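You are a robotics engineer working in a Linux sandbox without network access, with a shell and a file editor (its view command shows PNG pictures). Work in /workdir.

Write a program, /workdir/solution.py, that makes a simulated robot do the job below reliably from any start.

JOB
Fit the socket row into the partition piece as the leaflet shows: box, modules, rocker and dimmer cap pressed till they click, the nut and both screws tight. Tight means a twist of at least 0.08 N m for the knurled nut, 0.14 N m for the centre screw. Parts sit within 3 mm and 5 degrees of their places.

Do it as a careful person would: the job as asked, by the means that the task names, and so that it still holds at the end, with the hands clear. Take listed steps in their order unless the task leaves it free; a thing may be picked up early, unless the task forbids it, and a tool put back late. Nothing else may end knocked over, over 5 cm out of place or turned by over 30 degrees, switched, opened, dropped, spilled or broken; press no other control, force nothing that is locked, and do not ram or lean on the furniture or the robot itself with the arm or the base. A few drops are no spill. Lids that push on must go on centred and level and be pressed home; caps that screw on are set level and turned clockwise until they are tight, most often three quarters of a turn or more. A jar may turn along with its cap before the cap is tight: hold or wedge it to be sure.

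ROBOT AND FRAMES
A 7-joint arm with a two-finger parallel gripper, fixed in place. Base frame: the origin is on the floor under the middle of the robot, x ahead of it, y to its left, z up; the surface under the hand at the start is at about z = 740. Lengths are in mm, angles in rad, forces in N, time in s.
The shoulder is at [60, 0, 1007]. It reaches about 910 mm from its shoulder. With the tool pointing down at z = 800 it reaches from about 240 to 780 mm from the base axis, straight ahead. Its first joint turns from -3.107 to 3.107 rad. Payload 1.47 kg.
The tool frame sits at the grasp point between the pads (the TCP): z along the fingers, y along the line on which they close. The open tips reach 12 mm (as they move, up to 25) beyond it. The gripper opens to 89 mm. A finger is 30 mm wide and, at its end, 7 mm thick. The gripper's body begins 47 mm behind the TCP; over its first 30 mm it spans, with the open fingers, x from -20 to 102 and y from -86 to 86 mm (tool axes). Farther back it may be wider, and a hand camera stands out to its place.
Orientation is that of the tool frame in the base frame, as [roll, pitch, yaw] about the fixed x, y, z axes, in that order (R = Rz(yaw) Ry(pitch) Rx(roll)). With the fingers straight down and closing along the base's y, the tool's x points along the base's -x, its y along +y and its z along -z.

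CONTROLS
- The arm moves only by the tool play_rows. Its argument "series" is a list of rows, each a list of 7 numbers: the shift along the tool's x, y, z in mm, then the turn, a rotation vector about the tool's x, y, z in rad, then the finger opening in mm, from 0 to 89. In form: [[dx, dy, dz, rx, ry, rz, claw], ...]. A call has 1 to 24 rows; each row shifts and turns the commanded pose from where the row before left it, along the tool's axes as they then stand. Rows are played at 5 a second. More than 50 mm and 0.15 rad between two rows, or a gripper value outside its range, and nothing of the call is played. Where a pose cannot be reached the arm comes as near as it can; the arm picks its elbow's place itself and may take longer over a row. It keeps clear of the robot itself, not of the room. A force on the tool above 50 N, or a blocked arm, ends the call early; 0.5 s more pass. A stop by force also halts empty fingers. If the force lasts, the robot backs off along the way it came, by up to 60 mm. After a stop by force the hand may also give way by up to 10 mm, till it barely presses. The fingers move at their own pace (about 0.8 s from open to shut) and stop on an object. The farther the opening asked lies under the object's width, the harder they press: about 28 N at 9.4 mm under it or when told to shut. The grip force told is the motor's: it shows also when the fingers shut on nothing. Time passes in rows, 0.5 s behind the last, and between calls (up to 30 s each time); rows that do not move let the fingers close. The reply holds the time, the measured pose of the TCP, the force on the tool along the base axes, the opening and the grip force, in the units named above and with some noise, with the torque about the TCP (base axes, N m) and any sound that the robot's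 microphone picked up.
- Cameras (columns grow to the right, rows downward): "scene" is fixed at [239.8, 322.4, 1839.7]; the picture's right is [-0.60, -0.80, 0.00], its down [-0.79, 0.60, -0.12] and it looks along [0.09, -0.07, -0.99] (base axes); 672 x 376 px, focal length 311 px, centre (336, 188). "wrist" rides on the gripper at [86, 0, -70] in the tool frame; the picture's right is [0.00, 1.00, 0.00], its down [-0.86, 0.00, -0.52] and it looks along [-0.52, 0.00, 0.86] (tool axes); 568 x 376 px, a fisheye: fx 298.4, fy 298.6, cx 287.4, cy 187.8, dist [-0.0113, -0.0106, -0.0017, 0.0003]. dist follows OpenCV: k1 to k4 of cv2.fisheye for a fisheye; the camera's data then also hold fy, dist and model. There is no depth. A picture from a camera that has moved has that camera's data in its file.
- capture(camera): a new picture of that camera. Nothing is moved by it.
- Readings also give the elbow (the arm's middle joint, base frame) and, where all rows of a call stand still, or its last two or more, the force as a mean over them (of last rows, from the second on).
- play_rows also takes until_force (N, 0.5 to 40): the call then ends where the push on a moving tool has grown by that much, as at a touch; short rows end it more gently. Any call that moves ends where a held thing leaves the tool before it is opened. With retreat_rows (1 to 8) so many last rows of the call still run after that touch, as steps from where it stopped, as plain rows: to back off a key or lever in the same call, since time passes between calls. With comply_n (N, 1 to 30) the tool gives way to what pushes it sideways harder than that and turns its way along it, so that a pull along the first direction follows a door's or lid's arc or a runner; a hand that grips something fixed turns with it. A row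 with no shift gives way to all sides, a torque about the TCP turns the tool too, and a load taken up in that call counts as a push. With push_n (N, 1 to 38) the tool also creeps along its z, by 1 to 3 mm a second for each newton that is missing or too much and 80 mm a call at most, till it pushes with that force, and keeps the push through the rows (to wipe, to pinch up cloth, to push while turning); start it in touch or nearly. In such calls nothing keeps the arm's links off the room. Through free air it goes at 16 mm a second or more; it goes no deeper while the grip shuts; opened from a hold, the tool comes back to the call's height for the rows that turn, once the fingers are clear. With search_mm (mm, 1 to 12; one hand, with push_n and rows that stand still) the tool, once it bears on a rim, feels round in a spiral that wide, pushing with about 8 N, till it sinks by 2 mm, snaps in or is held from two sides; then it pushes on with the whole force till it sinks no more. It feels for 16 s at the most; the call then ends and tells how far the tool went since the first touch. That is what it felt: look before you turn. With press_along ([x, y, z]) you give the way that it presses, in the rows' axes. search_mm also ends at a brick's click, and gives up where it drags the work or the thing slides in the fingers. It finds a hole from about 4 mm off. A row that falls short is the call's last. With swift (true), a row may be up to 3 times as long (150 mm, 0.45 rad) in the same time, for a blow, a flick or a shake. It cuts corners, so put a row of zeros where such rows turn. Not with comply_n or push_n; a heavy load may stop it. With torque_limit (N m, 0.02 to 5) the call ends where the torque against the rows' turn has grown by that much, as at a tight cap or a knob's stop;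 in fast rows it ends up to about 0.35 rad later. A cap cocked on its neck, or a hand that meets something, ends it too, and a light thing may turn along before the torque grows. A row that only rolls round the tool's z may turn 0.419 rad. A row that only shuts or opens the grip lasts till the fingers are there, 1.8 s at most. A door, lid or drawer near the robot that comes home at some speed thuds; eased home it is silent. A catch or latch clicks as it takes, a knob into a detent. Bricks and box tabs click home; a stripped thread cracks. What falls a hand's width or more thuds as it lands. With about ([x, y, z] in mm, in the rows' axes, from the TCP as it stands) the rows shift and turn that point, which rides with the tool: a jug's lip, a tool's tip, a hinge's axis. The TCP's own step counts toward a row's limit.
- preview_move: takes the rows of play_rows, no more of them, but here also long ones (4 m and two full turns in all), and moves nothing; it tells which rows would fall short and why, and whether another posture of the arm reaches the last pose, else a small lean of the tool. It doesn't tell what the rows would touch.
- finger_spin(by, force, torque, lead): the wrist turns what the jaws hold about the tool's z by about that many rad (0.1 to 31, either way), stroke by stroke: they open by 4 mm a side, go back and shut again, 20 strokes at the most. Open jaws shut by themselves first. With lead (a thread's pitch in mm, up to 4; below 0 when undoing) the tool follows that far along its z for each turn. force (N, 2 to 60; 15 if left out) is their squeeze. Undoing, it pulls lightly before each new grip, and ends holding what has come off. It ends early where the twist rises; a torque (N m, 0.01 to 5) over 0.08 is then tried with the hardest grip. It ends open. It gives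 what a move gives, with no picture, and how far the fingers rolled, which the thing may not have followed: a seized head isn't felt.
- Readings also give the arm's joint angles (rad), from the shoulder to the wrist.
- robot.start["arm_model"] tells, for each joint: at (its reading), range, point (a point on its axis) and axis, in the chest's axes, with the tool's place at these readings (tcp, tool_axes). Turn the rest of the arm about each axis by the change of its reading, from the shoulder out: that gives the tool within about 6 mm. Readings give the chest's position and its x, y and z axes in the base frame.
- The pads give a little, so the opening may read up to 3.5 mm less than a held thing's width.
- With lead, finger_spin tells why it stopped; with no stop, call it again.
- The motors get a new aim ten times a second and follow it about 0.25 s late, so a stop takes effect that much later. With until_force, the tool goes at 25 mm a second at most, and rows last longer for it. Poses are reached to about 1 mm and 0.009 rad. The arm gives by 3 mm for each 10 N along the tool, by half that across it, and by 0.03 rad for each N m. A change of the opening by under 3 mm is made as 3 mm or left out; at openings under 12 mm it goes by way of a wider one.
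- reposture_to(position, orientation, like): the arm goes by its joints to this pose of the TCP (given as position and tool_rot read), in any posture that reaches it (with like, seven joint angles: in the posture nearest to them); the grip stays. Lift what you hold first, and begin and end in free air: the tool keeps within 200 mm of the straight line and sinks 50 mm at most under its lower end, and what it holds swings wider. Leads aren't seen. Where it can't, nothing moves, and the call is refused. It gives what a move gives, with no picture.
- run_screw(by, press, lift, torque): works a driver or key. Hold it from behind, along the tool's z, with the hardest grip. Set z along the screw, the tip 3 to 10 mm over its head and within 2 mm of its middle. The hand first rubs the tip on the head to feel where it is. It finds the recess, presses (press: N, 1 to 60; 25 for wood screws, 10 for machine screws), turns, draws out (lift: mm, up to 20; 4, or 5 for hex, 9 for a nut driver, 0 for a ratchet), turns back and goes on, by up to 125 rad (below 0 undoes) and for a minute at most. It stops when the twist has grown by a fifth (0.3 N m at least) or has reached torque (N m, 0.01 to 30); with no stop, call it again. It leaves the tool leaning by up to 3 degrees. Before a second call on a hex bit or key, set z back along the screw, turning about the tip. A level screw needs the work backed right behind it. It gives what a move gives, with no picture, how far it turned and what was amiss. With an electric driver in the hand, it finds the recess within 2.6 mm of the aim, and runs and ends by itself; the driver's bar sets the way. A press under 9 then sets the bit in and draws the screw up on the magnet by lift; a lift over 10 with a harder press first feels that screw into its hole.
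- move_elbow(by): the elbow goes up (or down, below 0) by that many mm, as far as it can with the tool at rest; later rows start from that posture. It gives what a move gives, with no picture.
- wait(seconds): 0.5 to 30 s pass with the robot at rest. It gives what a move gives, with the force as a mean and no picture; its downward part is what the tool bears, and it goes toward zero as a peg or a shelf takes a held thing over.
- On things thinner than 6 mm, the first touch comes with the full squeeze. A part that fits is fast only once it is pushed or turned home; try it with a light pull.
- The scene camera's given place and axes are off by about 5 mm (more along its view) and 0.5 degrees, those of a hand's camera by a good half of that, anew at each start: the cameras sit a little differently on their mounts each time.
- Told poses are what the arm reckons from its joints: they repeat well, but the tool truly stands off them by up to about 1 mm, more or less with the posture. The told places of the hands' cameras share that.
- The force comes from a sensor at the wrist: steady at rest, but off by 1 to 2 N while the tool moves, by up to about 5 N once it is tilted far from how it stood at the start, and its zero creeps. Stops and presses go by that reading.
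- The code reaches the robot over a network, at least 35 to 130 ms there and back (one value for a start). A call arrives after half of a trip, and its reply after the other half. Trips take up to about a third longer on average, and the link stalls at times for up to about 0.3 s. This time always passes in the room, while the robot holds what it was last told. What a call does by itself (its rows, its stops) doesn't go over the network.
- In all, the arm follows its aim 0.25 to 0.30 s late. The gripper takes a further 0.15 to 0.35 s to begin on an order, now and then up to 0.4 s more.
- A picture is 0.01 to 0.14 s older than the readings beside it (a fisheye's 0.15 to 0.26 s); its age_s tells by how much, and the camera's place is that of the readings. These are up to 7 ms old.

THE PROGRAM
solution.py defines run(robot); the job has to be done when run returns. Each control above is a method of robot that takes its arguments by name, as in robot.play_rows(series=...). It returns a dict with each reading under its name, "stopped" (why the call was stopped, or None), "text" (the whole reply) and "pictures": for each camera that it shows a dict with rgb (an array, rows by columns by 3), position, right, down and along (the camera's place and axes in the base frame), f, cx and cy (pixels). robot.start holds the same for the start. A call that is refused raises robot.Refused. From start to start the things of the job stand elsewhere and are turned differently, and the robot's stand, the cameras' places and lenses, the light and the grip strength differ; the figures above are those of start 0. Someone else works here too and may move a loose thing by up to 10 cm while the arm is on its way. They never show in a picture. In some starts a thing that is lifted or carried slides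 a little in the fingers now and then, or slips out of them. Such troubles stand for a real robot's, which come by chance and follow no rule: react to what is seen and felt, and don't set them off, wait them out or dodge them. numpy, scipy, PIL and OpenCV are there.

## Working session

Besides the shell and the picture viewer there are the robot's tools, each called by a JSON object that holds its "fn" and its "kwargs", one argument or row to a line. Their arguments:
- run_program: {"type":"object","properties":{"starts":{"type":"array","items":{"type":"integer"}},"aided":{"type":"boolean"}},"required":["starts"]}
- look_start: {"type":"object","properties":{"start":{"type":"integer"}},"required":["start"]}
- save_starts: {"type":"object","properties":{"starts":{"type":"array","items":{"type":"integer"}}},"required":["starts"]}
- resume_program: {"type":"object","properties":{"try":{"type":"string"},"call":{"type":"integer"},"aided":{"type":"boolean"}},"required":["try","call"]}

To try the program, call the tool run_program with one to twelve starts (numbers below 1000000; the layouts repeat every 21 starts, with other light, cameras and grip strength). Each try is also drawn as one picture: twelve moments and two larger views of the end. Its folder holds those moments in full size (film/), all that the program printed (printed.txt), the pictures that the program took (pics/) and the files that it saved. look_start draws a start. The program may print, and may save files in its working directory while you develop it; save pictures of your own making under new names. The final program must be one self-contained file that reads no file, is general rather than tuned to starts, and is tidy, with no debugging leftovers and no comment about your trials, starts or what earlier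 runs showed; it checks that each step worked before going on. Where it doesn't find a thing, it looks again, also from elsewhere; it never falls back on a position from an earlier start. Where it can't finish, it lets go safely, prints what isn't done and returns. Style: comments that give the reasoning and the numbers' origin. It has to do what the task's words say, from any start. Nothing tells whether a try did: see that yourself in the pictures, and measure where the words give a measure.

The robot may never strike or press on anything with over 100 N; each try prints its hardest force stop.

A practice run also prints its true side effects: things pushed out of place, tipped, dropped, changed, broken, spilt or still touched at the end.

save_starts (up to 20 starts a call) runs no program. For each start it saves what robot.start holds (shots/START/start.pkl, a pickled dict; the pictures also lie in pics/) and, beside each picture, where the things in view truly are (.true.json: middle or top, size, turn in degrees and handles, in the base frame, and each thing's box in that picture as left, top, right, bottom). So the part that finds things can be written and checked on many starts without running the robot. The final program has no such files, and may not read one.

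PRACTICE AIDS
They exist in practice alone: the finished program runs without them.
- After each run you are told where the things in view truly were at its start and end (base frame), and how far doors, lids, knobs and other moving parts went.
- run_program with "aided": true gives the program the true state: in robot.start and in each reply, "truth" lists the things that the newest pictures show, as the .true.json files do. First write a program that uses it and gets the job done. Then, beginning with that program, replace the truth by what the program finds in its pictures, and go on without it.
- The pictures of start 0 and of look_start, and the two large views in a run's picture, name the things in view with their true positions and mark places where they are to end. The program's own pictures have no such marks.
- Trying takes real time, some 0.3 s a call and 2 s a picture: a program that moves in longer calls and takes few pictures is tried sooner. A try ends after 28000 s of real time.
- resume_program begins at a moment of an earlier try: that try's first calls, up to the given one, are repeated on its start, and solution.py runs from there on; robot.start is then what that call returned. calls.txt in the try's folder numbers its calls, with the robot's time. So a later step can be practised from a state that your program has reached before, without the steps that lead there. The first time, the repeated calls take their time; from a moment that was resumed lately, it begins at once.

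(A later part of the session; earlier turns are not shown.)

```bash
cd /workdir && cat src/f_hand.py
```

```text
# ---------------------------------------------------------------- planning grips

class Grip:
    """A way to hold a part: the tool in the part's frame, and the width between the pads. Pads that
    come with a skew need more room, span, until they have turned the part square. The hand comes and
    goes along out. fits: the part can be fitted so. cost counts against a grip that serves less well."""

    def __init__(self, tool, width, span, cost, out=UP, skew=0., fits=False):
        self.tool, self.width, self.span, self.cost = tool, width, span, cost
        self.out, self.skew, self.fits = out, skew, fits

    def backed(self, by):
        return pose(by * self.out) @ self.tool


def from_above(headings, width, low, fits=True, x=0., tilt=0., skew=0., span=None, cost=0.):
    """Grips on an upright part, by the camera's heading in its frame and by how high over its foot
    the fingertips end. A lean about the closing line keeps the pads flat on the part and brings
    the wrist nearer; then the pads' low corner is set on the middle."""
    span, grips = span or width / np.cos(skew * DEG) + 30 * np.tan(abs(skew * DEG)), []
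    for heading, lean, slide in product(headings, (0, 12, 24, 36, 48, -12, -24), (0, 8, -8)):
        angle, plain = (tilt + lean) * DEG, fits and not (lean or slide or skew)
        ends = pose((slide + 22 * np.sin(angle), 0, low + 15 * abs(np.sin(angle))), (0, -angle, 0))
        tool = flat(x, 0, 0, (heading + skew) * DEG) @ ends @ DOWN @ pose((0, 0, -tip(width)))
        extra = 10 * (not plain) + 10 * abs(lean * DEG) + abs(slide) / 4 + 20 * (span / width - 1)
        grips.append(Grip(tool, width, span, cost + extra, skew=skew * DEG, fits=plain))
    return grips


# Headings: the fingers close across the row, along it, on any side, or all round.
ACROSS, ALONG, SIDES, ROUND = (0, 180), (90, 270), (0, 90, 180, 270), range(0, 360, 15)


def square(width, low, across_fits=True, cost=0.):
    return [grip for headings, skew in product((ACROSS, ALONG), (0, -15, 15, -30, 30))
            for grip in from_above(headings, width, low, headings == ALONG or across_fits, skew=skew, cost=cost)]


# The more of a part is between the pads the better it holds, so flat parts are gripped down
# to the bench. A cover that lies on the frame leaves room only for a higher grip.
DEEP = 0.4
HIGH_GRIP = {"socket cover": 7, "data cover": 7, "rocker": 7, "dimmer cover": 3}
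MODULES = [name for name in SHAPES if "module" in name]
GRIPS = {
    # The box hangs level from its middle divider; outside it the fingers would meet the board.
    "box": from_above(ALONG, 2, 20),
    # A module's block offers the pads only 5 mm, so it is rather carried by its plate. Across
    # the row the fingers would land on the box's pins when they hold the block.
    **dict.fromkeys(MODULES, from_above(ACROSS, 70, 13) + square(BLOCK, PLATE + 1.5, False, 12)),
    "frame": from_above(ACROSS, 81, 0.8) + from_above(ALONG, 24, DEEP, False),
    **{name: square(COVER, DEEP) + square(COVER, low, cost=12) for name, low in HIGH_GRIP.items()},
    "nut": from_above(ROUND, 21, DEEP), "cap": from_above(ROUND, 36, 4),
    # The head goes in the pads' corner, so that the shank stands clear of the fingers' side.
    # The tilt keeps the box on the hand's back off the frame when the screw is stood up.
    "screw": from_above([0], HEAD, 0, x=13.5, tilt=-5)
    + [grip for heading in ROUND for grip in from_above([heading], HEAD, 1, False, -3, span=HEAD + 8 * abs(np.sin(heading * DEG)))],
    # The driver often stands too far out for an upright hand. From the side the camera also sees its pad.
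    "driver": [grip for tilt in (-30, -35, -40) for grip in from_above(ALONG, 42, 172, tilt=tilt)]}
GRIPS["dimmer module"] = GRIPS["dimmer module"] + from_above(SIDES, BUSH, BLOCK_TOP + 1.5, False, cost=5)


def faces(headings, width, length, low, high, span=None):
    """Pairs of opposite faces: the frame between them with its y across, their distance, and their size."""
    return [(flat(0, 0, (low + high) / 2, heading * DEG), width, span or width, length, high - low) for heading in headings]


# By these a part can be pinched however it lies.
FACES = {
    "box": faces(ALONG, 2, 60, 3, RIM - 3) + faces(ACROSS, 73, 60, 0, RIM)
    + [(pose((0, 0, RIM / 2), (side * np.pi / 2, 0, 0)), RIM, RIM, 40, 73) for side in (-1, 1)],
    "frame": faces(ALONG, 24, 46, 0, LEDGE) + faces(ACROSS, 81, 60, 0, FRAME_TOP),
    **dict.fromkeys(MODULES, faces(SIDES, 70, 70, PLATE - 1.5, PLATE) + faces(SIDES, BLOCK, BLOCK, PLATE, PLATE + 6)
                    + faces(ACROSS, 38, 38, 0, PLATE - 4) + faces(ALONG, 38, 38, 0, PLATE - 4, BLOCK)),
    **{name: faces(SIDES, COVER, COVER, 0, SHAPES[name].height) for name in HIGH_GRIP},
    "nut": faces(ROUND, 21, 2, 0, 9), "cap": faces(ROUND, 36, 2, 0, 20), "screw": [], "driver": faces(SIDES, 42, 30, 140, 200)}


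def rests(shape):
    """The ways to put a part on the bench, each with its roll from upright in degrees. Let go with
    a small roll it falls upright; else it lands on a side from which the next grip rights it."""
    headings = ROUND if shape.round else SIDES if shape.length == shape.width else ACROSS
    turned = [(0, np.eye(4))] + [(roll, pose(turn=(roll * DEG, 0, 0)) @ flat(0, 0, 0, heading * DEG))
                                 for roll, heading in product((20, 35, 50, 65, 80, 90, 100, 120, 150, 180), headings)]
    return np.array([roll for roll, _ in turned]), np.array([raised(T, -lowest(T @ shape.solids)) for _, T in turned])


def possible(rest, tool, width):
    """Which of these rests leave the hand over the bench. Leaning by more than 63 degrees it would bring the wrist down on it."""
    T = rest @ tool
    solids = T[:, None] @ hand(width)
    return ((solids[..., 2, 3] - np.abs(solids[..., 2, :3]).sum(-1)).min(1) > -1) & (T[:, 2, 2] < -0.45)


def pinches(name, at):
    """Grips from every side on a part that lies so, given over the bench. They cost the more, the
    farther from upright the part would have to be put down, and the less of it the pads cover."""
    rolls, rest = rests(shape_of(name))
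    for (frame, width, span, length, height), lean in product(FACES[kind_of(name)], range(0, 360, 10)):
        axes = frame @ pose(turn=(0, lean * DEG, 0)) @ DOWN
        steep = -(at @ axes)[2, 2]
        if steep < 0.45:
            continue
        face = apply(frame, np.mgrid[-1:1:21j, 0:1, -1:1:9j].reshape(3, -1).T * (length / 2, 0, height / 2))
        for slide in (0, 8, -8, 16, -16):
            middle = axes @ pose((slide, 0, -tip(width)))
            deepest = min(16, (lowest(at @ middle @ hand(width)) - 0.5) / steep)
            for short in (0, 4, 9, 16, 30):
                tool = middle @ pose((0, 0, deepest - short))
                # A pad is 28 mm wide and long, and begins 3 mm from the fingertip.
                x, _, z = apply(inv(tool), face).T
                within = 14 - np.maximum(np.abs(x), np.abs(z - tip(width) + 17))
                if within.max() > 2:
                    roll = rolls[possible(rest, tool, width)].min(initial=200)
                    lever = norm(face[within > 0].mean(0) - frame[:3, 3])
                    yield Grip(tool, width, span, 20 + roll / 3 + 20 / within.max() + lever / 4 + 3 * (1 - steep), -tool[:3, 2])


HOVER = 90.       # the tool looks from this far over a grip; the fingertips then clear the partition
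NEAR = 40.        # and from this far it comes straight at the part


class Planner(Bench):
    """Finds ways to get at a part. It moves nothing."""

    def reachable(self, T, *rises):
        q = self.chain.solve(T)
        return q is not None and all(self.chain.solve(raised(T, rise), q) is not None for rise in rises)

    def elbow_room(self, T, solids):
        """Whether the arm reaches a pose, can rise from it, and touches nothing there."""
        if not self.reachable(T, HOVER):
            return False
        links = self.links(self.chain.solve(T))
        return min(clearance(links, solids), lowest(links) - self.level) > 0

    def play_left(self, T, opening, width, solids, out=UP):
        """The least gap round the hand while it comes at a grip and shuts."""
        moving = np.concatenate([T @ pose((0, 0, tip(width) - tip(opening))) @ fingers(opening), T @ hand_body(opening)])
        way = [0 * out, 8 * out, 20 * out, NEAR * out, NEAR * out + 25 * UP]
        return clearance(np.concatenate([pose(back) @ moving for back in way]), solids, 6.)

    def on_bench(self, T):
        """What lies between things that stand on the bench is bench."""
        hull = cv2.convexHull(np.float32([P[:2, 3] for P in self.at.values()]))
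        return cv2.pointPolygonTest(hull, tuple(T[:2, 3]), True) > -10

    def in_opening(self, name):
        shaft = self.at["partition"] @ block(SLOT[0], SLOT[1], 0, BOARD)[None]
        return clearance(self.at[name] @ shape_of(name).solids, shaft) < 0

    def grips(self, name, at):
        """The grips with room for the hand on a part that lies so, the cheapest first, each with its opening."""
        solids, own = self.solids(name), at @ shape_of(name).solids
        grips = GRIPS[kind_of(name)] if upright(at) else []
        if not self.stands(at):
            grips = grips + list(pinches(name, raised(at, -self.level)))
        options = [(grip.cost, order, grip, None) for order, grip in enumerate(grips)]
        heapq.heapify(options)
        while options:
            cost, order, grip, opening = heapq.heappop(options)
            if opening:
                yield grip, opening
                continue
            T, out = at @ grip.tool, at[:3, :3] @ grip.out
            if lowest(T @ hand(grip.width)) < self.level - 1:
                continue
            # The play is shared between the part's side of the fingers and the other.
            gap, opening = max((min(self.play_left(T, opening, grip.width, solids, out), (opening - grip.span) / 2 - 1.5,
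                                    6 if grip.out is UP else self.play_left(T, opening, grip.width, own, out) - 1.5), opening)
                               for opening in {min(89, grip.span + 2 * margin) for margin in (8, 5, 3)})
            if gap > 0.5 and self.elbow_room(T, solids):
                heapq.heappush(options, (cost + 4 / gap + 0.1 * abs(self.chain.solve(T)[6]), order, grip, opening))

    def way_out(self, name, grip):
        """The tool's poses that take a part up to over the board, or None. A part that reaches
        under the board is first slid clear; one in the opening is turned square to it."""
        W, T, solids, tool = self.at["partition"], raised(self.at[name], 2), self.solids(name), grip.tool
        moving = np.concatenate([shape_of(name).solids, tool @ hand(grip.width)])
        board, (x, y) = W @ SHAPES["partition"].solids, (inv(W) @ T)[:2, 3]
        turn = wrap(yaw_of(inv(W) @ T), np.pi / 2) * (not shape_of(name).round and name not in SCREWS)
        centred = [W @ flat(to, 0, 0, -turn) @ pose((-x, -y, 0)) @ inv(W) @ T
                   for to in (np.clip(x, -80, 80), x) if self.in_opening(name)]
        aside = [W @ pose((far * np.cos(a), far * np.sin(a), 0)) @ inv(W) @ T
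                 for far in (4, 8, 14, 22, 35, 50, 70) for a in np.arange(8) * np.pi / 4]
        least = min(1, clearance(T @ moving, solids)) - 0.1

        def slides(ends):
            for end in ends:
                way = [between(T, end, share) for share in np.linspace(0, 1, 2 + int(norm((end - T)[:3, 3]) / 4))]
                if clearance(np.concatenate([P @ moving for P in way]), solids) > least and self.reachable(end @ tool, HOVER):
                    yield way

        # A part that leans on the board has no gap to it to begin with.
        for wanted in (2.5, 0.3, min(0.3, clearance(T @ moving, board) - 0.3)):
            for way in slides([T, *centred, *aside]):
                if clearance(np.concatenate([raised(way[-1], rise) @ moving for rise in range(0, 64, 8)]), board) > wanted:
                    return [P @ tool for P in way]
        for way in slides(centred):
            way += self.thread(way[-1], moving, solids)
            if way[-1][2, 3] > self.level + BOARD and self.reachable(way[-1] @ tool, 20):
                return [P @ tool for P in way]
        return None

    def thread(self, T, moving, solids):
        """A module's plate is wider than the opening, so it has to come out tipped about the
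        row. Of the ways over a lattice of rise, side step and tip, the widest is taken."""
        axis = self.at["partition"] @ pose((0, 0, PLATE))
        queue, seen = [(-2., 0, 0, (0, 0, 0), [])], {(0, 0, 0)}
        while queue:
            tightness, _, _, here, way = heapq.heappop(queue)
            if here[0] * 3 > BOARD + 25:
                return way
            for step in ((1, 0, 0), (0, 1, 0), (0, -1, 0), (0, 0, 1), (0, 0, -1)):
                rise, side, tipped = there = tuple(np.add(here, step))
                if there not in seen and abs(side) <= 6 and abs(tipped) <= 10:
                    seen.add(there)
                    P = axis @ pose((0, 1.5 * side, 3 * rise), (5 * tipped * DEG, 0, 0)) @ inv(axis) @ T
                    gap = min(clearance(P @ moving, solids, 2.), lowest(P @ moving) - self.level + 1)
                    if gap > 0.3:
                        heapq.heappush(queue, (max(tightness, -gap), -rise, len(way), there, way + [P]))
        return []

    def plan_grip(self, name, failed=()):
        """The cheapest grip from which the part can be taken out and its opening, or None.
        Grips like those that have failed are tried last."""
        def tried(plan):
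            return sum(norm(turn_of(inv(tool) @ plan[0].tool)) < 0.3 and norm((tool - plan[0].tool)[:3, 3]) < 3 for tool in failed) > 1

        plans = sorted(islice(self.grips(name, self.at[name]), 12), key=tried)
        return next((plan for plan in plans if self.way_out(name, plan[0])), None)

    def plan_rake(self, name):
        """Where shut fingers come down behind a part that has no room round it, and by what
        they push it to where it has. They lean over the part so as to reach under the board;
        where even so they cannot get behind it, they come down on top and drag it."""
        T, solids = self.at[name], self.solids(name)
        own = T @ shape_of(name).solids
        least = min(1, clearance(own, solids)) - 0.1
        strokes = []
        for length, heading in product((45, 70, 100), range(0, 360, 30)):
            ahead = flat(*own[:, :2, 3].mean(0), self.level, yaw_of(self.at["partition"]) + heading * DEG)
            push = length * ahead[:3, 0]
            if clearance(np.concatenate([pose(push * share) @ own for share in np.linspace(0, 1, 6)]), solids) > least \
                    and self.on_bench(pose(push) @ T) and next(self.grips(name, pose(0.8 * push) @ T), None):
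                strokes.append((ahead, push))
        for short, aside, (ahead, push) in product((0, 4, 8, 12, 16), (0, 6, -6, 11, -11), strokes):
            tool = self.behind(own, solids, ahead @ pose((0, aside, 0)), push, short)
            if tool is not None:
                return tool, push
        raise Trouble(f"there is no room to grip the {name}")

    def behind(self, own, solids, ahead, push, short):
        """The pose of shut fingers, so far short of a part's back, that leaves the most room for a push."""
        best, widest, shut = None, 1., hand(0)
        for lean, side in product((0, 12, 24, 30, 35, 40), (90, -90)):
            tool = ahead @ pose(turn=(0, lean * DEG, 0)) @ flat(0, 0, 0, side * DEG) @ DOWN @ pose((0, 0, -tip(0)))
            tool = raised(tool, self.level + 1.5 - lowest(tool @ shut))
            while clearance(tool @ shut, own, 3.) < 2:
                tool = pose(-ahead[:3, 0]) @ tool
            tool = pose(short * ahead[:3, 0]) @ tool
            stroke = [tool @ pose((0, 0, -back)) for back in range(0, 120, 10)] + [pose(push * share) @ tool for share in (0.5, 1)]
            gap = clearance(np.concatenate([P @ shut for P in stroke]), solids, 4.)
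            if gap > widest and all(self.reachable(P) for P in (tool, *stroke[-3:])):
                best, widest = tool, gap
        return best

    def free_spot(self, taken=()):
        """A pose for the held part, as near upright as the grip allows, where it is easy to grip
        again and away from the spots taken."""
        name, solids, shape, width = self.held, self.solids(), shape_of(self.held), self.arm.width
        places = [self.at["partition"] @ pose((x, y, 0)) for x in range(-360, 361, 20) for y in range(-170, 171, 20)
                  if abs(x) > 170 or abs(y) > 75]
        places = [place for place in places if all(norm((place - other)[:2, 3]) > 70 for other in taken)]
        places = sorted(filter(self.on_bench, places), key=lambda place: abs(self.chain.polar(place)[0] - 420))
        sites = [place @ flat(0, 0, 0, yaw * DEG) for place, yaw in product(places, range(0, 360, 45))]
        tool, (rolls, rest) = inv(self.in_hand), rests(shape)
        good = possible(rest, tool, self.gripped) | (rolls == 0) * self.grip.fits
        for roll in np.unique(rolls[good]):
            # Of rests with the same roll the one is taken where the hand stands steepest.
            lying = min(rest[good & (rolls == roll)], key=lambda T: (T @ tool)[2, 2])
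            fallen = flat(0, 0, 0, yaw_of(lying))
            ground = np.concatenate([lying @ shape.solids, fallen @ shape.solids])
            gaps = np.digitize([clearance(site @ ground, solids, 26.) for site in sites], (6, 14, 25))
            for index in np.argsort(-gaps, kind="stable")[:np.count_nonzero(gaps)]:
                at = sites[index] @ lying
                if self.play_left(at @ tool, width + 16, width, solids, at[:3, :3] @ self.grip.out) > 5 \
                        and self.elbow_room(at @ tool, solids) and abs(self.chain.solve(at @ tool)[6]) < 2.5 \
                        and self.easy_to_fit(name, sites[index] @ fallen, solids):
                    return at
        raise Trouble(f"there is no free place for the {name}")

    def easy_to_fit(self, name, at, solids):
        return any(self.play_left(at @ grip.tool, min(89, grip.width + 16), grip.width, solids) > 5 and self.reachable(at @ grip.tool, HOVER)
                   for grip in GRIPS[kind_of(name)] if grip.fits)
```

```bash
cd /workdir && cat src/g_take.py
```

```text
# ---------------------------------------------------------------- taking and putting

class Hand(Planner):

    def take(self, name):
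        """Pick a part up. Gives whether it can be fitted from this grip."""
        arm, failed = self.arm, []
        if self.held:
            self.set_down()
        for _ in range(12):
            self.account_for(name)
            plan = self.plan_grip(name, failed)
            if plan is None:
                self.rake(name)
                continue
            grip, opening = plan
            say('grip', name, 'heading', yaw_of(grip.tool) / DEG, 'lean', lean_of(self.at[name] @ grip.tool) / DEG, 'opening', opening, 'tool', grip.tool[:3, 3], grip.width, grip.fits, 'cost', grip.cost)
            hover = raised(self.at[name] @ grip.backed(NEAR), HOVER - NEAR)
            planned = self.at[name] @ grip.tool
            arm.grip(89)
            self.travel(hover)
            view = self.snap()
            if not self.shows(view, name):
                view = self.look(self.at[name][:3, 3], 215) or view
                self.travel(hover)
            if not self.check_round(name, view):
                continue
            T, way = self.at[name] @ grip.tool, self.way_out(name, grip)
            if not way or norm((T - planned)[:2, 3]) > 4 or norm(turn_of(inv(T) @ planned)) > 0.06 + 0.1 * (name in SCREWS):
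                continue
            if not self.grasp(name, grip, opening):
                failed.append(grip.tool)
                arm.line(self.at[name] @ grip.backed(NEAR), step=15)
                arm.line(hover)
                if not self.stands(self.at[name]):
                    self.lose(name)
                continue
            if len(way) > 2 and arm.play(way, until_force=12):
                raise Trouble(f"the {name} is caught")
            arm.lift(max(35, T[2, 3] + HOVER - arm.aim[2, 3]), step=25)
            if norm(turn_of(inv(arm.aim) @ T)) > 0.2:
                arm.line(pose(arm.aim[:3, 3], turn_of(T)))
            return self.still_held(self.snap()) and grip.fits
        raise Trouble(f"the {name} could not be picked up")

    def grasp(self, name, grip, opening):
        """Come at a part and shut the fingers. Gives whether they hold it."""
        arm, at, T = self.arm, self.at[name], self.at[name] @ grip.tool
        arm.grip(opening)
        arm.line(raised(at @ grip.backed(NEAR), HOVER - NEAR - 15))
        # Fingers that are to end on the bench beside a screw feel for it, which also tells its height.
        feel = name in SCREWS
        if grip.out is UP or not arm.line(at @ grip.backed(NEAR), step=6, until_force=6):
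            arm.line(raised(T, 4 * feel), step=6, until_force=6)
        if feel and arm.pose[2, 3] < T[2, 3] + 5.5:
            arm.line(raised(T, -1.8), step=2, still=1)
            T = raised(T, np.clip(arm.pose[2, 3] - T[2, 3], -2, 2))
        if arm.pose[2, 3] > T[2, 3] + (1.5 if grip.out is UP else 3):
            return False
        arm.grip(0)
        # The pads give, so the opening reads up to 3.5 mm less than the width.
        if not max(0.5, grip.width - 4.5) < arm.width < grip.span + 2.5:
            say('bad width', arm.width)
            arm.grip(opening)
            return False
        # The pads centre and square the part; along them it stays as it lay.
        off = inv(arm.pose) @ T
        self.in_hand = pose(off[:3, 3] * (1, 0, 1), turn_of(off) * (0, 1, 0)) @ inv(grip.tool) @ flat(0, 0, 0, grip.skew)
        self.held, self.grip, self.gripped = name, grip, arm.width
        if name == "driver" and self.stands(at):
            # The block is loose, so the driver goes back to where it has just stood.
            stood = arm.pose @ self.in_hand
            self.at["tool block"] = flat(*stood[:2, 3], self.level, yaw_of(stood))
        del self.at[name]
        return True

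    def rake(self, name):
        arm, (T, push) = self.arm, self.plan_rake(name)
        say('rake', name, push, lean_of(T) / DEG)
        back = pose((0, 0, -110))
        self.travel(T @ back)
        arm.grip(0)
        landed = arm.line(T @ pose((0, 0, -20)), step=5, until_force=4) or arm.line(T, step=2, until_force=3)
        if arm.aim[2, 3] - T[2, 3] < shape_of(name).height + 2:
            arm.lift(-2 * bool(landed))
            arm.shift(push, step=3, until_force=10)
            self.at[name] = pose((arm.aim - T)[:3, 3] * (1, 1, 0)) @ self.at[name]
        arm.line(arm.aim @ back, step=15)
        self.lose(name)

    def still_held(self, view):
        """Measure how the part sits in the fingers."""
        if self.empty():
            raise Trouble(f"the {self.held} slipped out of the fingers")
        if self.held in SCREWS:
            return True
        shape, pads = shape_of(self.held), view.tool @ pose((0, 0, 18))
        fit = Fit(shape, view.tool @ self.in_hand, [view], GRIPPED, 4., about=pads)
        # It may have slid down, or have been pushed along the pads just before they shut; box
        # and frame may have been caught by their next crosspiece.
        shifts = [pose((0, 0, slid)) for slid in (2, 6, 10, 14)] + [pose((along, 0, 0)) for along in (-8, 8, -16, 16)]
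        guesses = [shift @ self.in_hand for shift in shifts]
        guesses += [self.in_hand @ pose((x, 0, 0)) for x in (-PITCH, PITCH) if self.held in ("box", "frame")]
        for guess in guesses:
            if not fit.good(0.85):
                other = Fit(shape, view.tool @ guess, [view], SLID, 6., about=pads)
                fit = other if other.share > fit.share + 0.08 else fit
        if fit.good(0.5):
            self.in_hand = inv(view.tool) @ fit.pose
            say('in hand', self.in_hand[:3, 3], turn_of(self.in_hand @ DOWN) / DEG)
        # A part that hangs far from how it was to be gripped is no longer fitted from this grip.
        off = self.in_hand @ self.grip.tool
        return fit.good(0.5) and abs(off[0, 3]) < 9 and lean_of(off) < (20 if self.held == "driver" else 8) * DEG

    def empty(self):
        """A screw that was gripped askew may turn in the fingers and get thinner."""
        return self.arm.slipped or self.arm.width < (3 if self.held in SCREWS else max(0.5, self.gripped - 12))

    def recover(self):
        """After a trouble: get clear, and get the hand free without dropping anything."""
        arm = self.arm
        arm.resync()
        if self.held and self.empty():
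            arm.grip(0)
            if arm.width > 1:
                # The part still hangs by some narrower bit of it, so it is lowered till it rests.
                arm.lift(self.level + tip(0) - arm.pose[2, 3], step=5, until_force=3)
            name = self.held
            self.let_go()
            self.lose(name)
        arm.slipped = False
        arm.lift(np.clip(self.level + 200 - arm.pose[2, 3], 0, 80), step=15)
        if self.held:
            self.set_down()

    def let_go(self, margin=5.):
        self.at[self.held], self.held = self.arm.pose @ self.in_hand, None
        self.arm.grip(max(self.arm.width + 3 + 2 * margin, 16))

    def set_down(self):
        """Put the held part on a free spot. One where it lands too high is not free after all."""
        name, arm, taken = self.held, self.arm, []
        if name == "driver":
            return self.put_driver_back()
        while True:
            spot = self.free_spot(taken)
            self.travel(raised(spot @ inv(self.in_hand), HOVER))
            self.still_held(self.snap())
            T = spot @ inv(self.in_hand)
            if not arm.line(raised(T, 12), step=5, until_force=4):
                arm.line(raised(T, -4), step=2, until_force=3)
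            taken.append(spot)
            say('set down', arm.pose[2, 3] - T[2, 3], 'roll', np.arccos(spot[2, 2]) / DEG, 'lean', lean_of(T) / DEG)
            if arm.pose[2, 3] < T[2, 3] + 6 or len(taken) == 3:
                break
            arm.line(raised(T, HOVER))
        self.let_go(5 if self.grip.out is UP else 8)
        self.withdraw(spot)
        self.at[name] = flat(*self.at[name][:2, 3], self.level, yaw_of(self.at[name]))
        if not self.stands(spot):
            self.lose(name)

    def withdraw(self, at):
        """Take the open hand from a part that has been put down so."""
        self.arm.shift(NEAR * at[:3, :3] @ self.grip.out, step=20 if self.grip.out is UP else 8)
        self.arm.lift(HOVER - NEAR)

    def put_driver_back(self):
        """Turned as it stood, if the arm reaches that from this grip."""
        arm, solids = self.arm, self.solids()
        homes = [self.at["tool block"] @ flat(0, 0, 0, turn * DEG) for turn in (0, 180, 90, -90, 45, -45, 135, -135)]
        home = next((home for home in homes if self.elbow_room(home @ inv(self.in_hand), solids)
                     and self.play_left(home @ inv(self.in_hand), 60, 42, solids) > 0), homes[0])
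        self.travel(raised(home @ inv(self.in_hand), HOVER))
        self.still_held(self.snap())
        T = home @ inv(self.in_hand)
        for aside in [(0, 0)] + [(r * np.cos(a), r * np.sin(a)) for r in (3, 6) for a in np.arange(2 * r) * np.pi / r]:
            aim = pose((*aside, 0)) @ T
            arm.line(raised(aim, 72), until_force=4)
            arm.line(raised(aim, -3), step=4, until_force=4)
            say('driver down', arm.pose[2, 3] - T[2, 3])
            if arm.pose[2, 3] - T[2, 3] < 10:
                self.let_go(8)
                self.at["driver"] = home
                self.withdraw(home)
                return
            arm.line(raised(aim, 72), step=10)
        raise Trouble("the driver does not go into its block")

    def fetch(self, name):
        """Get a part into the hand the way it is fitted, by way of a free spot if need be. One
        that lies upside down takes two moves to be righted."""
        for _ in range(6):
            if self.take(name):
                return
            self.set_down()
        raise Trouble(f"the {name} cannot be gripped the way it is fitted")
```

```bash
cd /workdir && cat src/h_job.py src/z_run.py
```

```text
# ---------------------------------------------------------------- the job

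class Seat:
    """Where a part ends: place in the row and height of its foot over the bench. Coming down it
    can first touch at entry over that; under inside it is past every rim and can be pressed."""

    def __init__(self, x, z, entry, inside, clicks=False):
        self.pose, self.entry, self.inside, self.clicks = pose((x, 0, z)), entry, inside, clicks


SEATS = {
    "box": Seat(0, 18, 47, 12, True),
    "power module": Seat(PLACES[0], 38, 30, 2.6, True), "data module": Seat(PLACES[1], 38, 30, 2.6, True),
    "switch module": Seat(PLACES[2], 38, 30, 2.6, True), "dimmer module": Seat(PLACES[3], 38, 30, 2.6, True),
    "frame": Seat(0, 63, 37, 1.7),
    "socket cover": Seat(PLACES[0], 70, 8, 2), "data cover": Seat(PLACES[1], 70, 8, 2),
    "rocker": Seat(PLACES[2], 70, 10, 2.5, True), "dimmer cover": Seat(PLACES[3], 70, 30, 3.4),
    "nut": Seat(PLACES[3], 79, 21, 12), "cap": Seat(PLACES[3], 80, 20, 10, True)}

FLOOR = 70 + COVER_FLOOR          # where a screw enters its cover, over the bench
STANDING = FLOOR + 7.6            # the top of a screw that stands on its thread


class Job(Hand):

    def __init__(self, robot):
        super().__init__(robot)
        self.rest = 0.                       # the upward force told in free air, just over a seat
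        self.tight = set()

    def where(self):
        """The held part's pose in the partition's frame."""
        return inv(self.at["partition"]) @ self.arm.pose @ self.in_hand

    def ease(self, T, *rises):
        """A pose of the tool is the easier, the more room the arm has and the farther its joints are from their ends."""
        if not self.reachable(T, *rises):
            return -np.inf
        q = self.chain.solve(T)
        return min(0, clearance(self.links(q), self.solids()) - 10) - abs(q[6]) - abs(q[3] - 1.8)

    def easiest(self, targets, *rises):
        """Of poses for the held part in the partition's frame."""
        return max(targets, key=lambda target: self.ease(self.at["partition"] @ target @ inv(self.in_hand), *rises))

    def line_up(self, target, rise):
        """Hover over a target and give the held part's pose for it. Part and partition are
        measured in one picture, so the errors of arm and camera drop out."""
        partition = self.at["partition"]
        self.travel(raised(partition @ target @ inv(self.in_hand), rise))
        view = self.snap()
        if not self.still_held(view):
            raise Trouble(f"the {self.held} has shifted in the fingers")
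        fit = Fit(SHAPES["partition"], partition, [view], np.array([1, 1, 0.05, 0.001, 0.001, 0.005]), 4.,
                  self.blockers(view, "partition"))
        return (fit.pose if fit.good() else partition) @ target

    def lower(self, T, entry, inside, reach=4):
        """Bring the tool down toward T, feeling round wherever the part lands on a rim."""
        arm = self.arm
        arm.line(raised(T, entry + 4), until_force=8)
        self.rest = arm.force[2]
        for _ in range(3):
            arm.line(raised(T, -3), step=2, until_force=5)
            landed = arm.pose[2, 3] - T[2, 3]
            say('landed', landed, self.where()[:3, 3])
            if landed < inside:
                return True
            arm.push(10, 2, self.rest, search_mm=reach)
            found = arm.pose[2, 3] - T[2, 3]
            say('searched', found, self.where()[:3, 3])
            arm.relax(self.rest)
            if found < inside:
                return True
            if landed - found > 1.5:
                T = pose((*(arm.pose - T)[:2, 3], 0)) @ T
            arm.lift(3)
            arm.line(raised(T, found + 3), step=3, until_force=5)
        return False

    def raise_grip(self, name, place):
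        """Fingers that reach down to a cover's foot keep it out of the frame. Turned by 10
        degrees it rests on the frame by its corners, and there it is gripped anew, higher up."""
        arm = self.arm
        rise = HIGH_GRIP[name] - apply(inv(self.in_hand), (0, 0, tip(arm.width)))[2]
        if rise < 1:
            return
        if not self.lower(place @ flat(0, 0, 0, 10 * DEG) @ inv(self.in_hand), SEATS[name].entry, FRAME_TOP - LEDGE + 2):
            raise Trouble(f"the {name} does not come down on the frame")
        lying = arm.pose @ self.in_hand
        arm.grip(arm.width + 8)
        arm.lift(rise)
        arm.grip(0)
        self.in_hand = inv(arm.pose) @ lying
        arm.lift(5)
        arm.line(raised(place @ inv(self.in_hand), FRAME_TOP - LEDGE + 5))
        self.still_held(self.snap())

    def drop_in(self, name, place):
        """Fingers round a module's plate get no deeper than the board; it falls the last 12 mm
        between the box's walls."""
        arm, T = self.arm, place @ inv(self.in_hand)
        arm.line(raised(T, 40), until_force=8)
        self.rest = arm.force[2]
        depth = max(1.5, self.level + BOARD + 1 - lowest(T @ fingers(arm.width)))
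        arm.line(raised(T, depth), step=3, until_force=5, still=1)
        say('landed', arm.pose[2, 3] - T[2, 3], self.where()[:3, 3])
        self.let_go(2)
        self.at[name] = place

    def dropped_in(self, name, place):
        """Whether a part that slipped over its seat lies in it. An empty seat may show much the
        same outline, so the colour has to agree too."""
        arm, shape = self.arm, shape_of(name)
        if name not in self.last or name == "nut" or norm((self.last[name] - place)[:2, 3]) > 50:
            return False
        hovers = [raised(place @ flat(0, 0, 0, heading * DEG) @ DOWN, shape.height + HOVER) for heading in ALONG]
        arm.grip(89)
        self.travel(max(hovers, key=self.ease))
        view = self.snap().meter(self.at["partition"])
        fit = Fit(shape, place, [view], SEATED, 3., self.solids())
        say('dropped in?', fit.share, Survey([view], place, (9, 9)).off_colour(shape, place))
        return fit.good(0.8) and Survey([view], place, (9, 9)).off_colour(shape, place) < 0.6

    def set_in(self, name):
        """Fetch a part and lower it into its seat. Gives the pose that it is to have."""
        seat = SEATS[name]
        if self.dropped_in(name, self.at["partition"] @ seat.pose):
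            del self.last[name]
            return self.at["partition"] @ seat.pose
        self.fetch(name)
        turns = range(0, 360, 15 if name in ("nut", "cap") else 180)
        target = self.easiest([seat.pose @ flat(0, 0, 0, turn * DEG) for turn in turns], -3, seat.entry + 45)
        for _ in range(3):
            place = self.line_up(target, seat.entry + 45)
            if "module" in name and self.gripped > BLOCK + 10:
                self.drop_in(name, place)
                return place
            if name in HIGH_GRIP:
                self.raise_grip(name, place)
            T = place @ inv(self.in_hand)
            if self.lower(T, min(seat.entry, self.arm.pose[2, 3] - T[2, 3] - 4), seat.inside) and self.still_held(self.snap()):
                off = (self.arm.pose @ self.in_hand - place)[:3, 3]
                if off[2] < seat.inside + 0.5 and norm(off[:2]) < 3.5:
                    return place
            self.arm.line(raised(T, seat.entry + 45), step=10)
        raise Trouble(f"the {name} does not go into its place")

    def press_home(self, name):
        """Press on a part's top with the fingertips, unless it stands too high to be in its
        guides. On the dimmer module they stand apart, to both sides of the spindle."""
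        arm, opening, part = self.arm, 20 * (name == "dimmer module"), self.at[name]
        top = RIM - 3 if name == "box" else BLOCK_TOP if opening else shape_of(name).height
        T = flat(*part[:2, 3], part[2, 3] + top + tip(opening), yaw_of(arm.aim)) @ DOWN
        arm.line(raised(T, 25), step=10)
        if name == "box":
            # Across the divider, which would else get between the fingers.
            T = T @ flat(0, 0, 0, -np.sign(arm.joints[6]) * np.pi / 2)
            arm.line(raised(T, 25))
        arm.grip(opening)
        self.rest = arm.force[2]
        arm.line(raised(T, -8), step=2, until_force=5)
        say('touched', arm.pose[2, 3] - T[2, 3])
        if arm.pose[2, 3] < T[2, 3] + SEATS[name].inside + 2:
            arm.press(self.rest)

    def leave(self, name, place):
        """Rise from a fitted part and see that it stays, within the task's 3 mm and 5 degrees."""
        arm = self.arm
        arm.lift(HOVER)
        arm.grip(89)
        view = self.snap()
        fit = Fit(shape_of(name), place, [view], SEATED, 5., self.blockers(view, name))
        off = inv(place) @ fit.pose
        say(name, 'off its place', off[:3, 3], turn_of(off) / DEG, fit.share)
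        if not fit.good(0.4):
            self.lose(name)
            raise Trouble(f"the {name} is not seen in its place")
        self.at[name] = fit.pose
        if norm(off[:3, 3]) > 3 or norm(turn_of(off)) > 5 * DEG:
            raise Trouble(f"the {name} sits askew")
        if SEATS[name].clicks and not arm.snapped:
            raise Trouble(f"the {name} does not click")
        self.at[name], arm.heard = place, ""
        self.fitted.add(name)

    def fit_part(self, name):
        arm, place, clicks = self.arm, self.set_in(name), SEATS[name].clicks
        if self.held:
            if clicks:
                arm.press(self.rest)
            self.let_go(3)
        # It may have been let fall, or have slid in the fingers before it clicked.
        if clicks and not arm.snapped:
            self.at[name] = place
            self.press_home(name)
        self.leave(name, place)

    def fit_nut(self, name):
        arm, place = self.arm, self.set_in(name)
        for count in range(6):
            stopped = arm.call("finger_spin", by=20, force=15, torque=0.14, lead=1.)
            arm.resync()
            say('spun', self.where()[:3, 3])
            if stopped:
                break
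            if count == 0:
                # The nut is on its thread now; the open fingers rise so as not to end on the cover.
                arm.opening = arm.width
                arm.lift(2)
        self.let_go(3)
        if not (stopped and "torque asked for" in stopped):
            raise Trouble("the nut does not get tight")
        self.leave(name, place)

    def peck(self, T):
        """Find a screw's hole by straight pecks on a widening spiral. Dragged sideways the
        screw would tilt in the pads, and a tilted screw jams in its thread."""
        arm, centre, height, through = self.arm, T, 10., False
        arm.line(raised(T, height + 2), until_force=8)
        for count in range(45):
            radius = 0.7 if through else 0.4 * np.sqrt(count)
            aim = pose((radius * np.cos(2.4 * count), radius * np.sin(2.4 * count), 0)) @ centre
            arm.play([raised(arm.aim, 1.5)] * 2 + [raised(aim, height + 1.5)], still=1)
            arm.line(raised(aim, -2), step=1, until_force=3)
            height = arm.pose[2, 3] - T[2, 3]
            say('pecked', height, self.where()[:3, 3], arm.reply["moment"])
            if height < 1.7:
                return
            # Under the cover's 3 mm floor comes the module's hole; the cover slides to meet it.
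            if height < 5 and not through:
                centre = pose((*(arm.pose - T)[:2, 3], 0)) @ T
            through = height < 5
        raise Trouble("the screw does not go into its hole")

    def stand_screw(self, name, x):
        """The hand is pitched nearly level so that the screw hangs upright. Pointing along the
        row, the fingers pass over the data cover's blocks and can set it 6 mm deep."""
        arm = self.arm
        self.fetch(name)
        seat = self.at["partition"] @ pose((x, 0, FLOOR - 6)) @ inv(SCREW_TIP)
        self.travel(raised(seat @ inv(self.in_hand), 55))
        self.peck(seat @ inv(self.in_hand))
        self.let_go(3)
        arm.lift(50)
        head = apply(self.at["partition"], (x, 0, STANDING - 1))
        view = self.look(head, 230)
        # The log of green / blue is about 1 on the brass head and under 0.2 on either cover.
        if view:
            _, green, blue = np.median(view.sample(view.project(head + circle(5.5, 0)[:, :3])[None])[0], 0) + 12
            say('standing', np.log(green / blue))
            if np.log(green / blue) < 0.4:
                self.lose(name)
                raise Trouble(f"the {name} does not stand in its hole")
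        self.fitted.add(name)

    def drive_screw(self, x):
        arm = self.arm
        target = self.easiest([flat(x, 0, STANDING - BIT, turn * DEG) for turn in range(0, 360, 30)], -10, 30)
        T = self.line_up(target, 30) @ inv(self.in_hand)
        # A touch on the board in front of the frame tells just how far the tip stands out.
        board = pose(self.at["partition"][:3, :3] @ (0, -57, BOARD - STANDING)) @ T
        arm.line(raised(board, 30 + STANDING - BOARD))
        arm.line(raised(board, 5), step=5, until_force=4)
        arm.line(raised(board, -8), step=1, until_force=3)
        T = raised(T, arm.pose[2, 3] - board[2, 3])
        say('board touch', arm.pose[2, 3] - board[2, 3])
        arm.lift(15 + STANDING - BOARD)
        arm.line(raised(T, 15))
        for aside in [(0, 0)] + [(r * np.cos(a), r * np.sin(a)) for r in (2, 3.6) for a in np.arange(6) * np.pi / 3 + r]:
            aim = pose((*aside, 0)) @ T
            arm.line(raised(aim, 5), step=5, until_force=4, still=1)
            # The arm's aim is coarse in angle, which counts at the end of the long driver.
            aim = pose((*((aim - arm.pose) @ self.in_hand)[:2, 3], 0)) @ aim
            rest = arm.force[2]
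            arm.line(raised(aim, -6), step=1, until_force=3)
            touch = arm.pose[2, 3] - T[2, 3]
            say('bit touch', aside, self.where()[:3, 3], touch)
            # In the recess the tip stands 2.5 mm under the head's top, beside the head over 5 mm.
            if -4.5 < touch < -1.1:
                arm.heard = ""
                for _ in range(5):
                    arm.push(13, 8, rest)
                    if "click" in arm.heard:
                        break
                twist = arm.reply["moment"][2]
                say('driven', twist, self.where()[:3, 3], 'click' in arm.heard)
                arm.relax(rest)
                self.unwind()
                if twist > 0.25:
                    arm.lift(30, step=3, until_force=8)
                    return
            arm.lift(8, step=3)
        raise Trouble("the bit finds no recess")

    def unwind(self):
        """The clutch leaves the bit wedged in the screw; the hand gives way to the twist."""
        arm = self.arm
        for _ in range(3):
            twist = arm.reply["moment"][2]
            if abs(twist) < 0.1:
                break
            axis = (arm.aim @ self.in_hand)[:3, 3]
            arm.line(pose(axis, (0, 0, 0.09 * twist)) @ pose(-axis) @ arm.aim, still=2)

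    def tighten_screws(self):
        self.fetch("driver")
        for name, x in zip(SCREWS, PLACES[1::-1]):
            if name not in self.tight:
                self.drive_screw(x)
                self.tight.add(name)
        self.put_driver_back()

    def clear_opening(self):
        """What lies under the opening would be shut in by the box. One part may be in the way of another."""
        for name in sorted((*PARTS, *SCREWS), key=lambda name: -shape_of(name).height) * 2:
            if name in self.at and self.in_opening(name):
                self.attempt(lambda: (self.take(name), self.set_down()), tries=2)
        self.account_for("box")
        if any(self.in_opening(name) for name in (*PARTS, *SCREWS) if name in self.at):
            raise Trouble("a part lies under the opening")

    def attempt(self, step, *arguments, tries=4):
        """Try a step till it works. Gives None then, else the last trouble."""
        for _ in range(tries):
            try:
                step(*arguments)
                return None
            except Trouble as error:
                trouble = error
                say('TROUBLE', trouble); print('TROUBLE', trouble); save(self, 'trouble%d' % _N[0])
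            for _ in range(3):
                try:
                    self.recover()
                    break
                except Trouble as error:
                    say('TROUBLE in recover', error); print('TROUBLE in recover', error)
            else:
                break
        return trouble

    def steps(self):
        """The leaflet's steps in its order."""
        def fit(*names):
            return [(f"the {name}", self.fit_nut if name == "nut" else self.fit_part, name) for name in names]

        return [("finding the parts", self.explore), ("clearing the opening", self.clear_opening),
                *fit("box", "power module", "data module", "switch module", "dimmer module", "frame",
                     "socket cover", "data cover"),
                ("the data cover's screw", self.stand_screw, SCREWS[0], PLACES[1]),
                ("the socket cover's screw", self.stand_screw, SCREWS[1], PLACES[0]),
                ("tightening the screws", self.tighten_screws), *fit("rocker", "dimmer cover", "nut", "cap")]


def run(robot):
    job = Job(robot)
    steps = job.steps()
    for index, (_, *step) in enumerate(steps):
        trouble = job.attempt(*step)
        if trouble:
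            print(f"Stopped: {trouble}. Not done: {', '.join(what for what, *_ in steps[index:])}.")
            return
    print("The socket row is fitted.")
```

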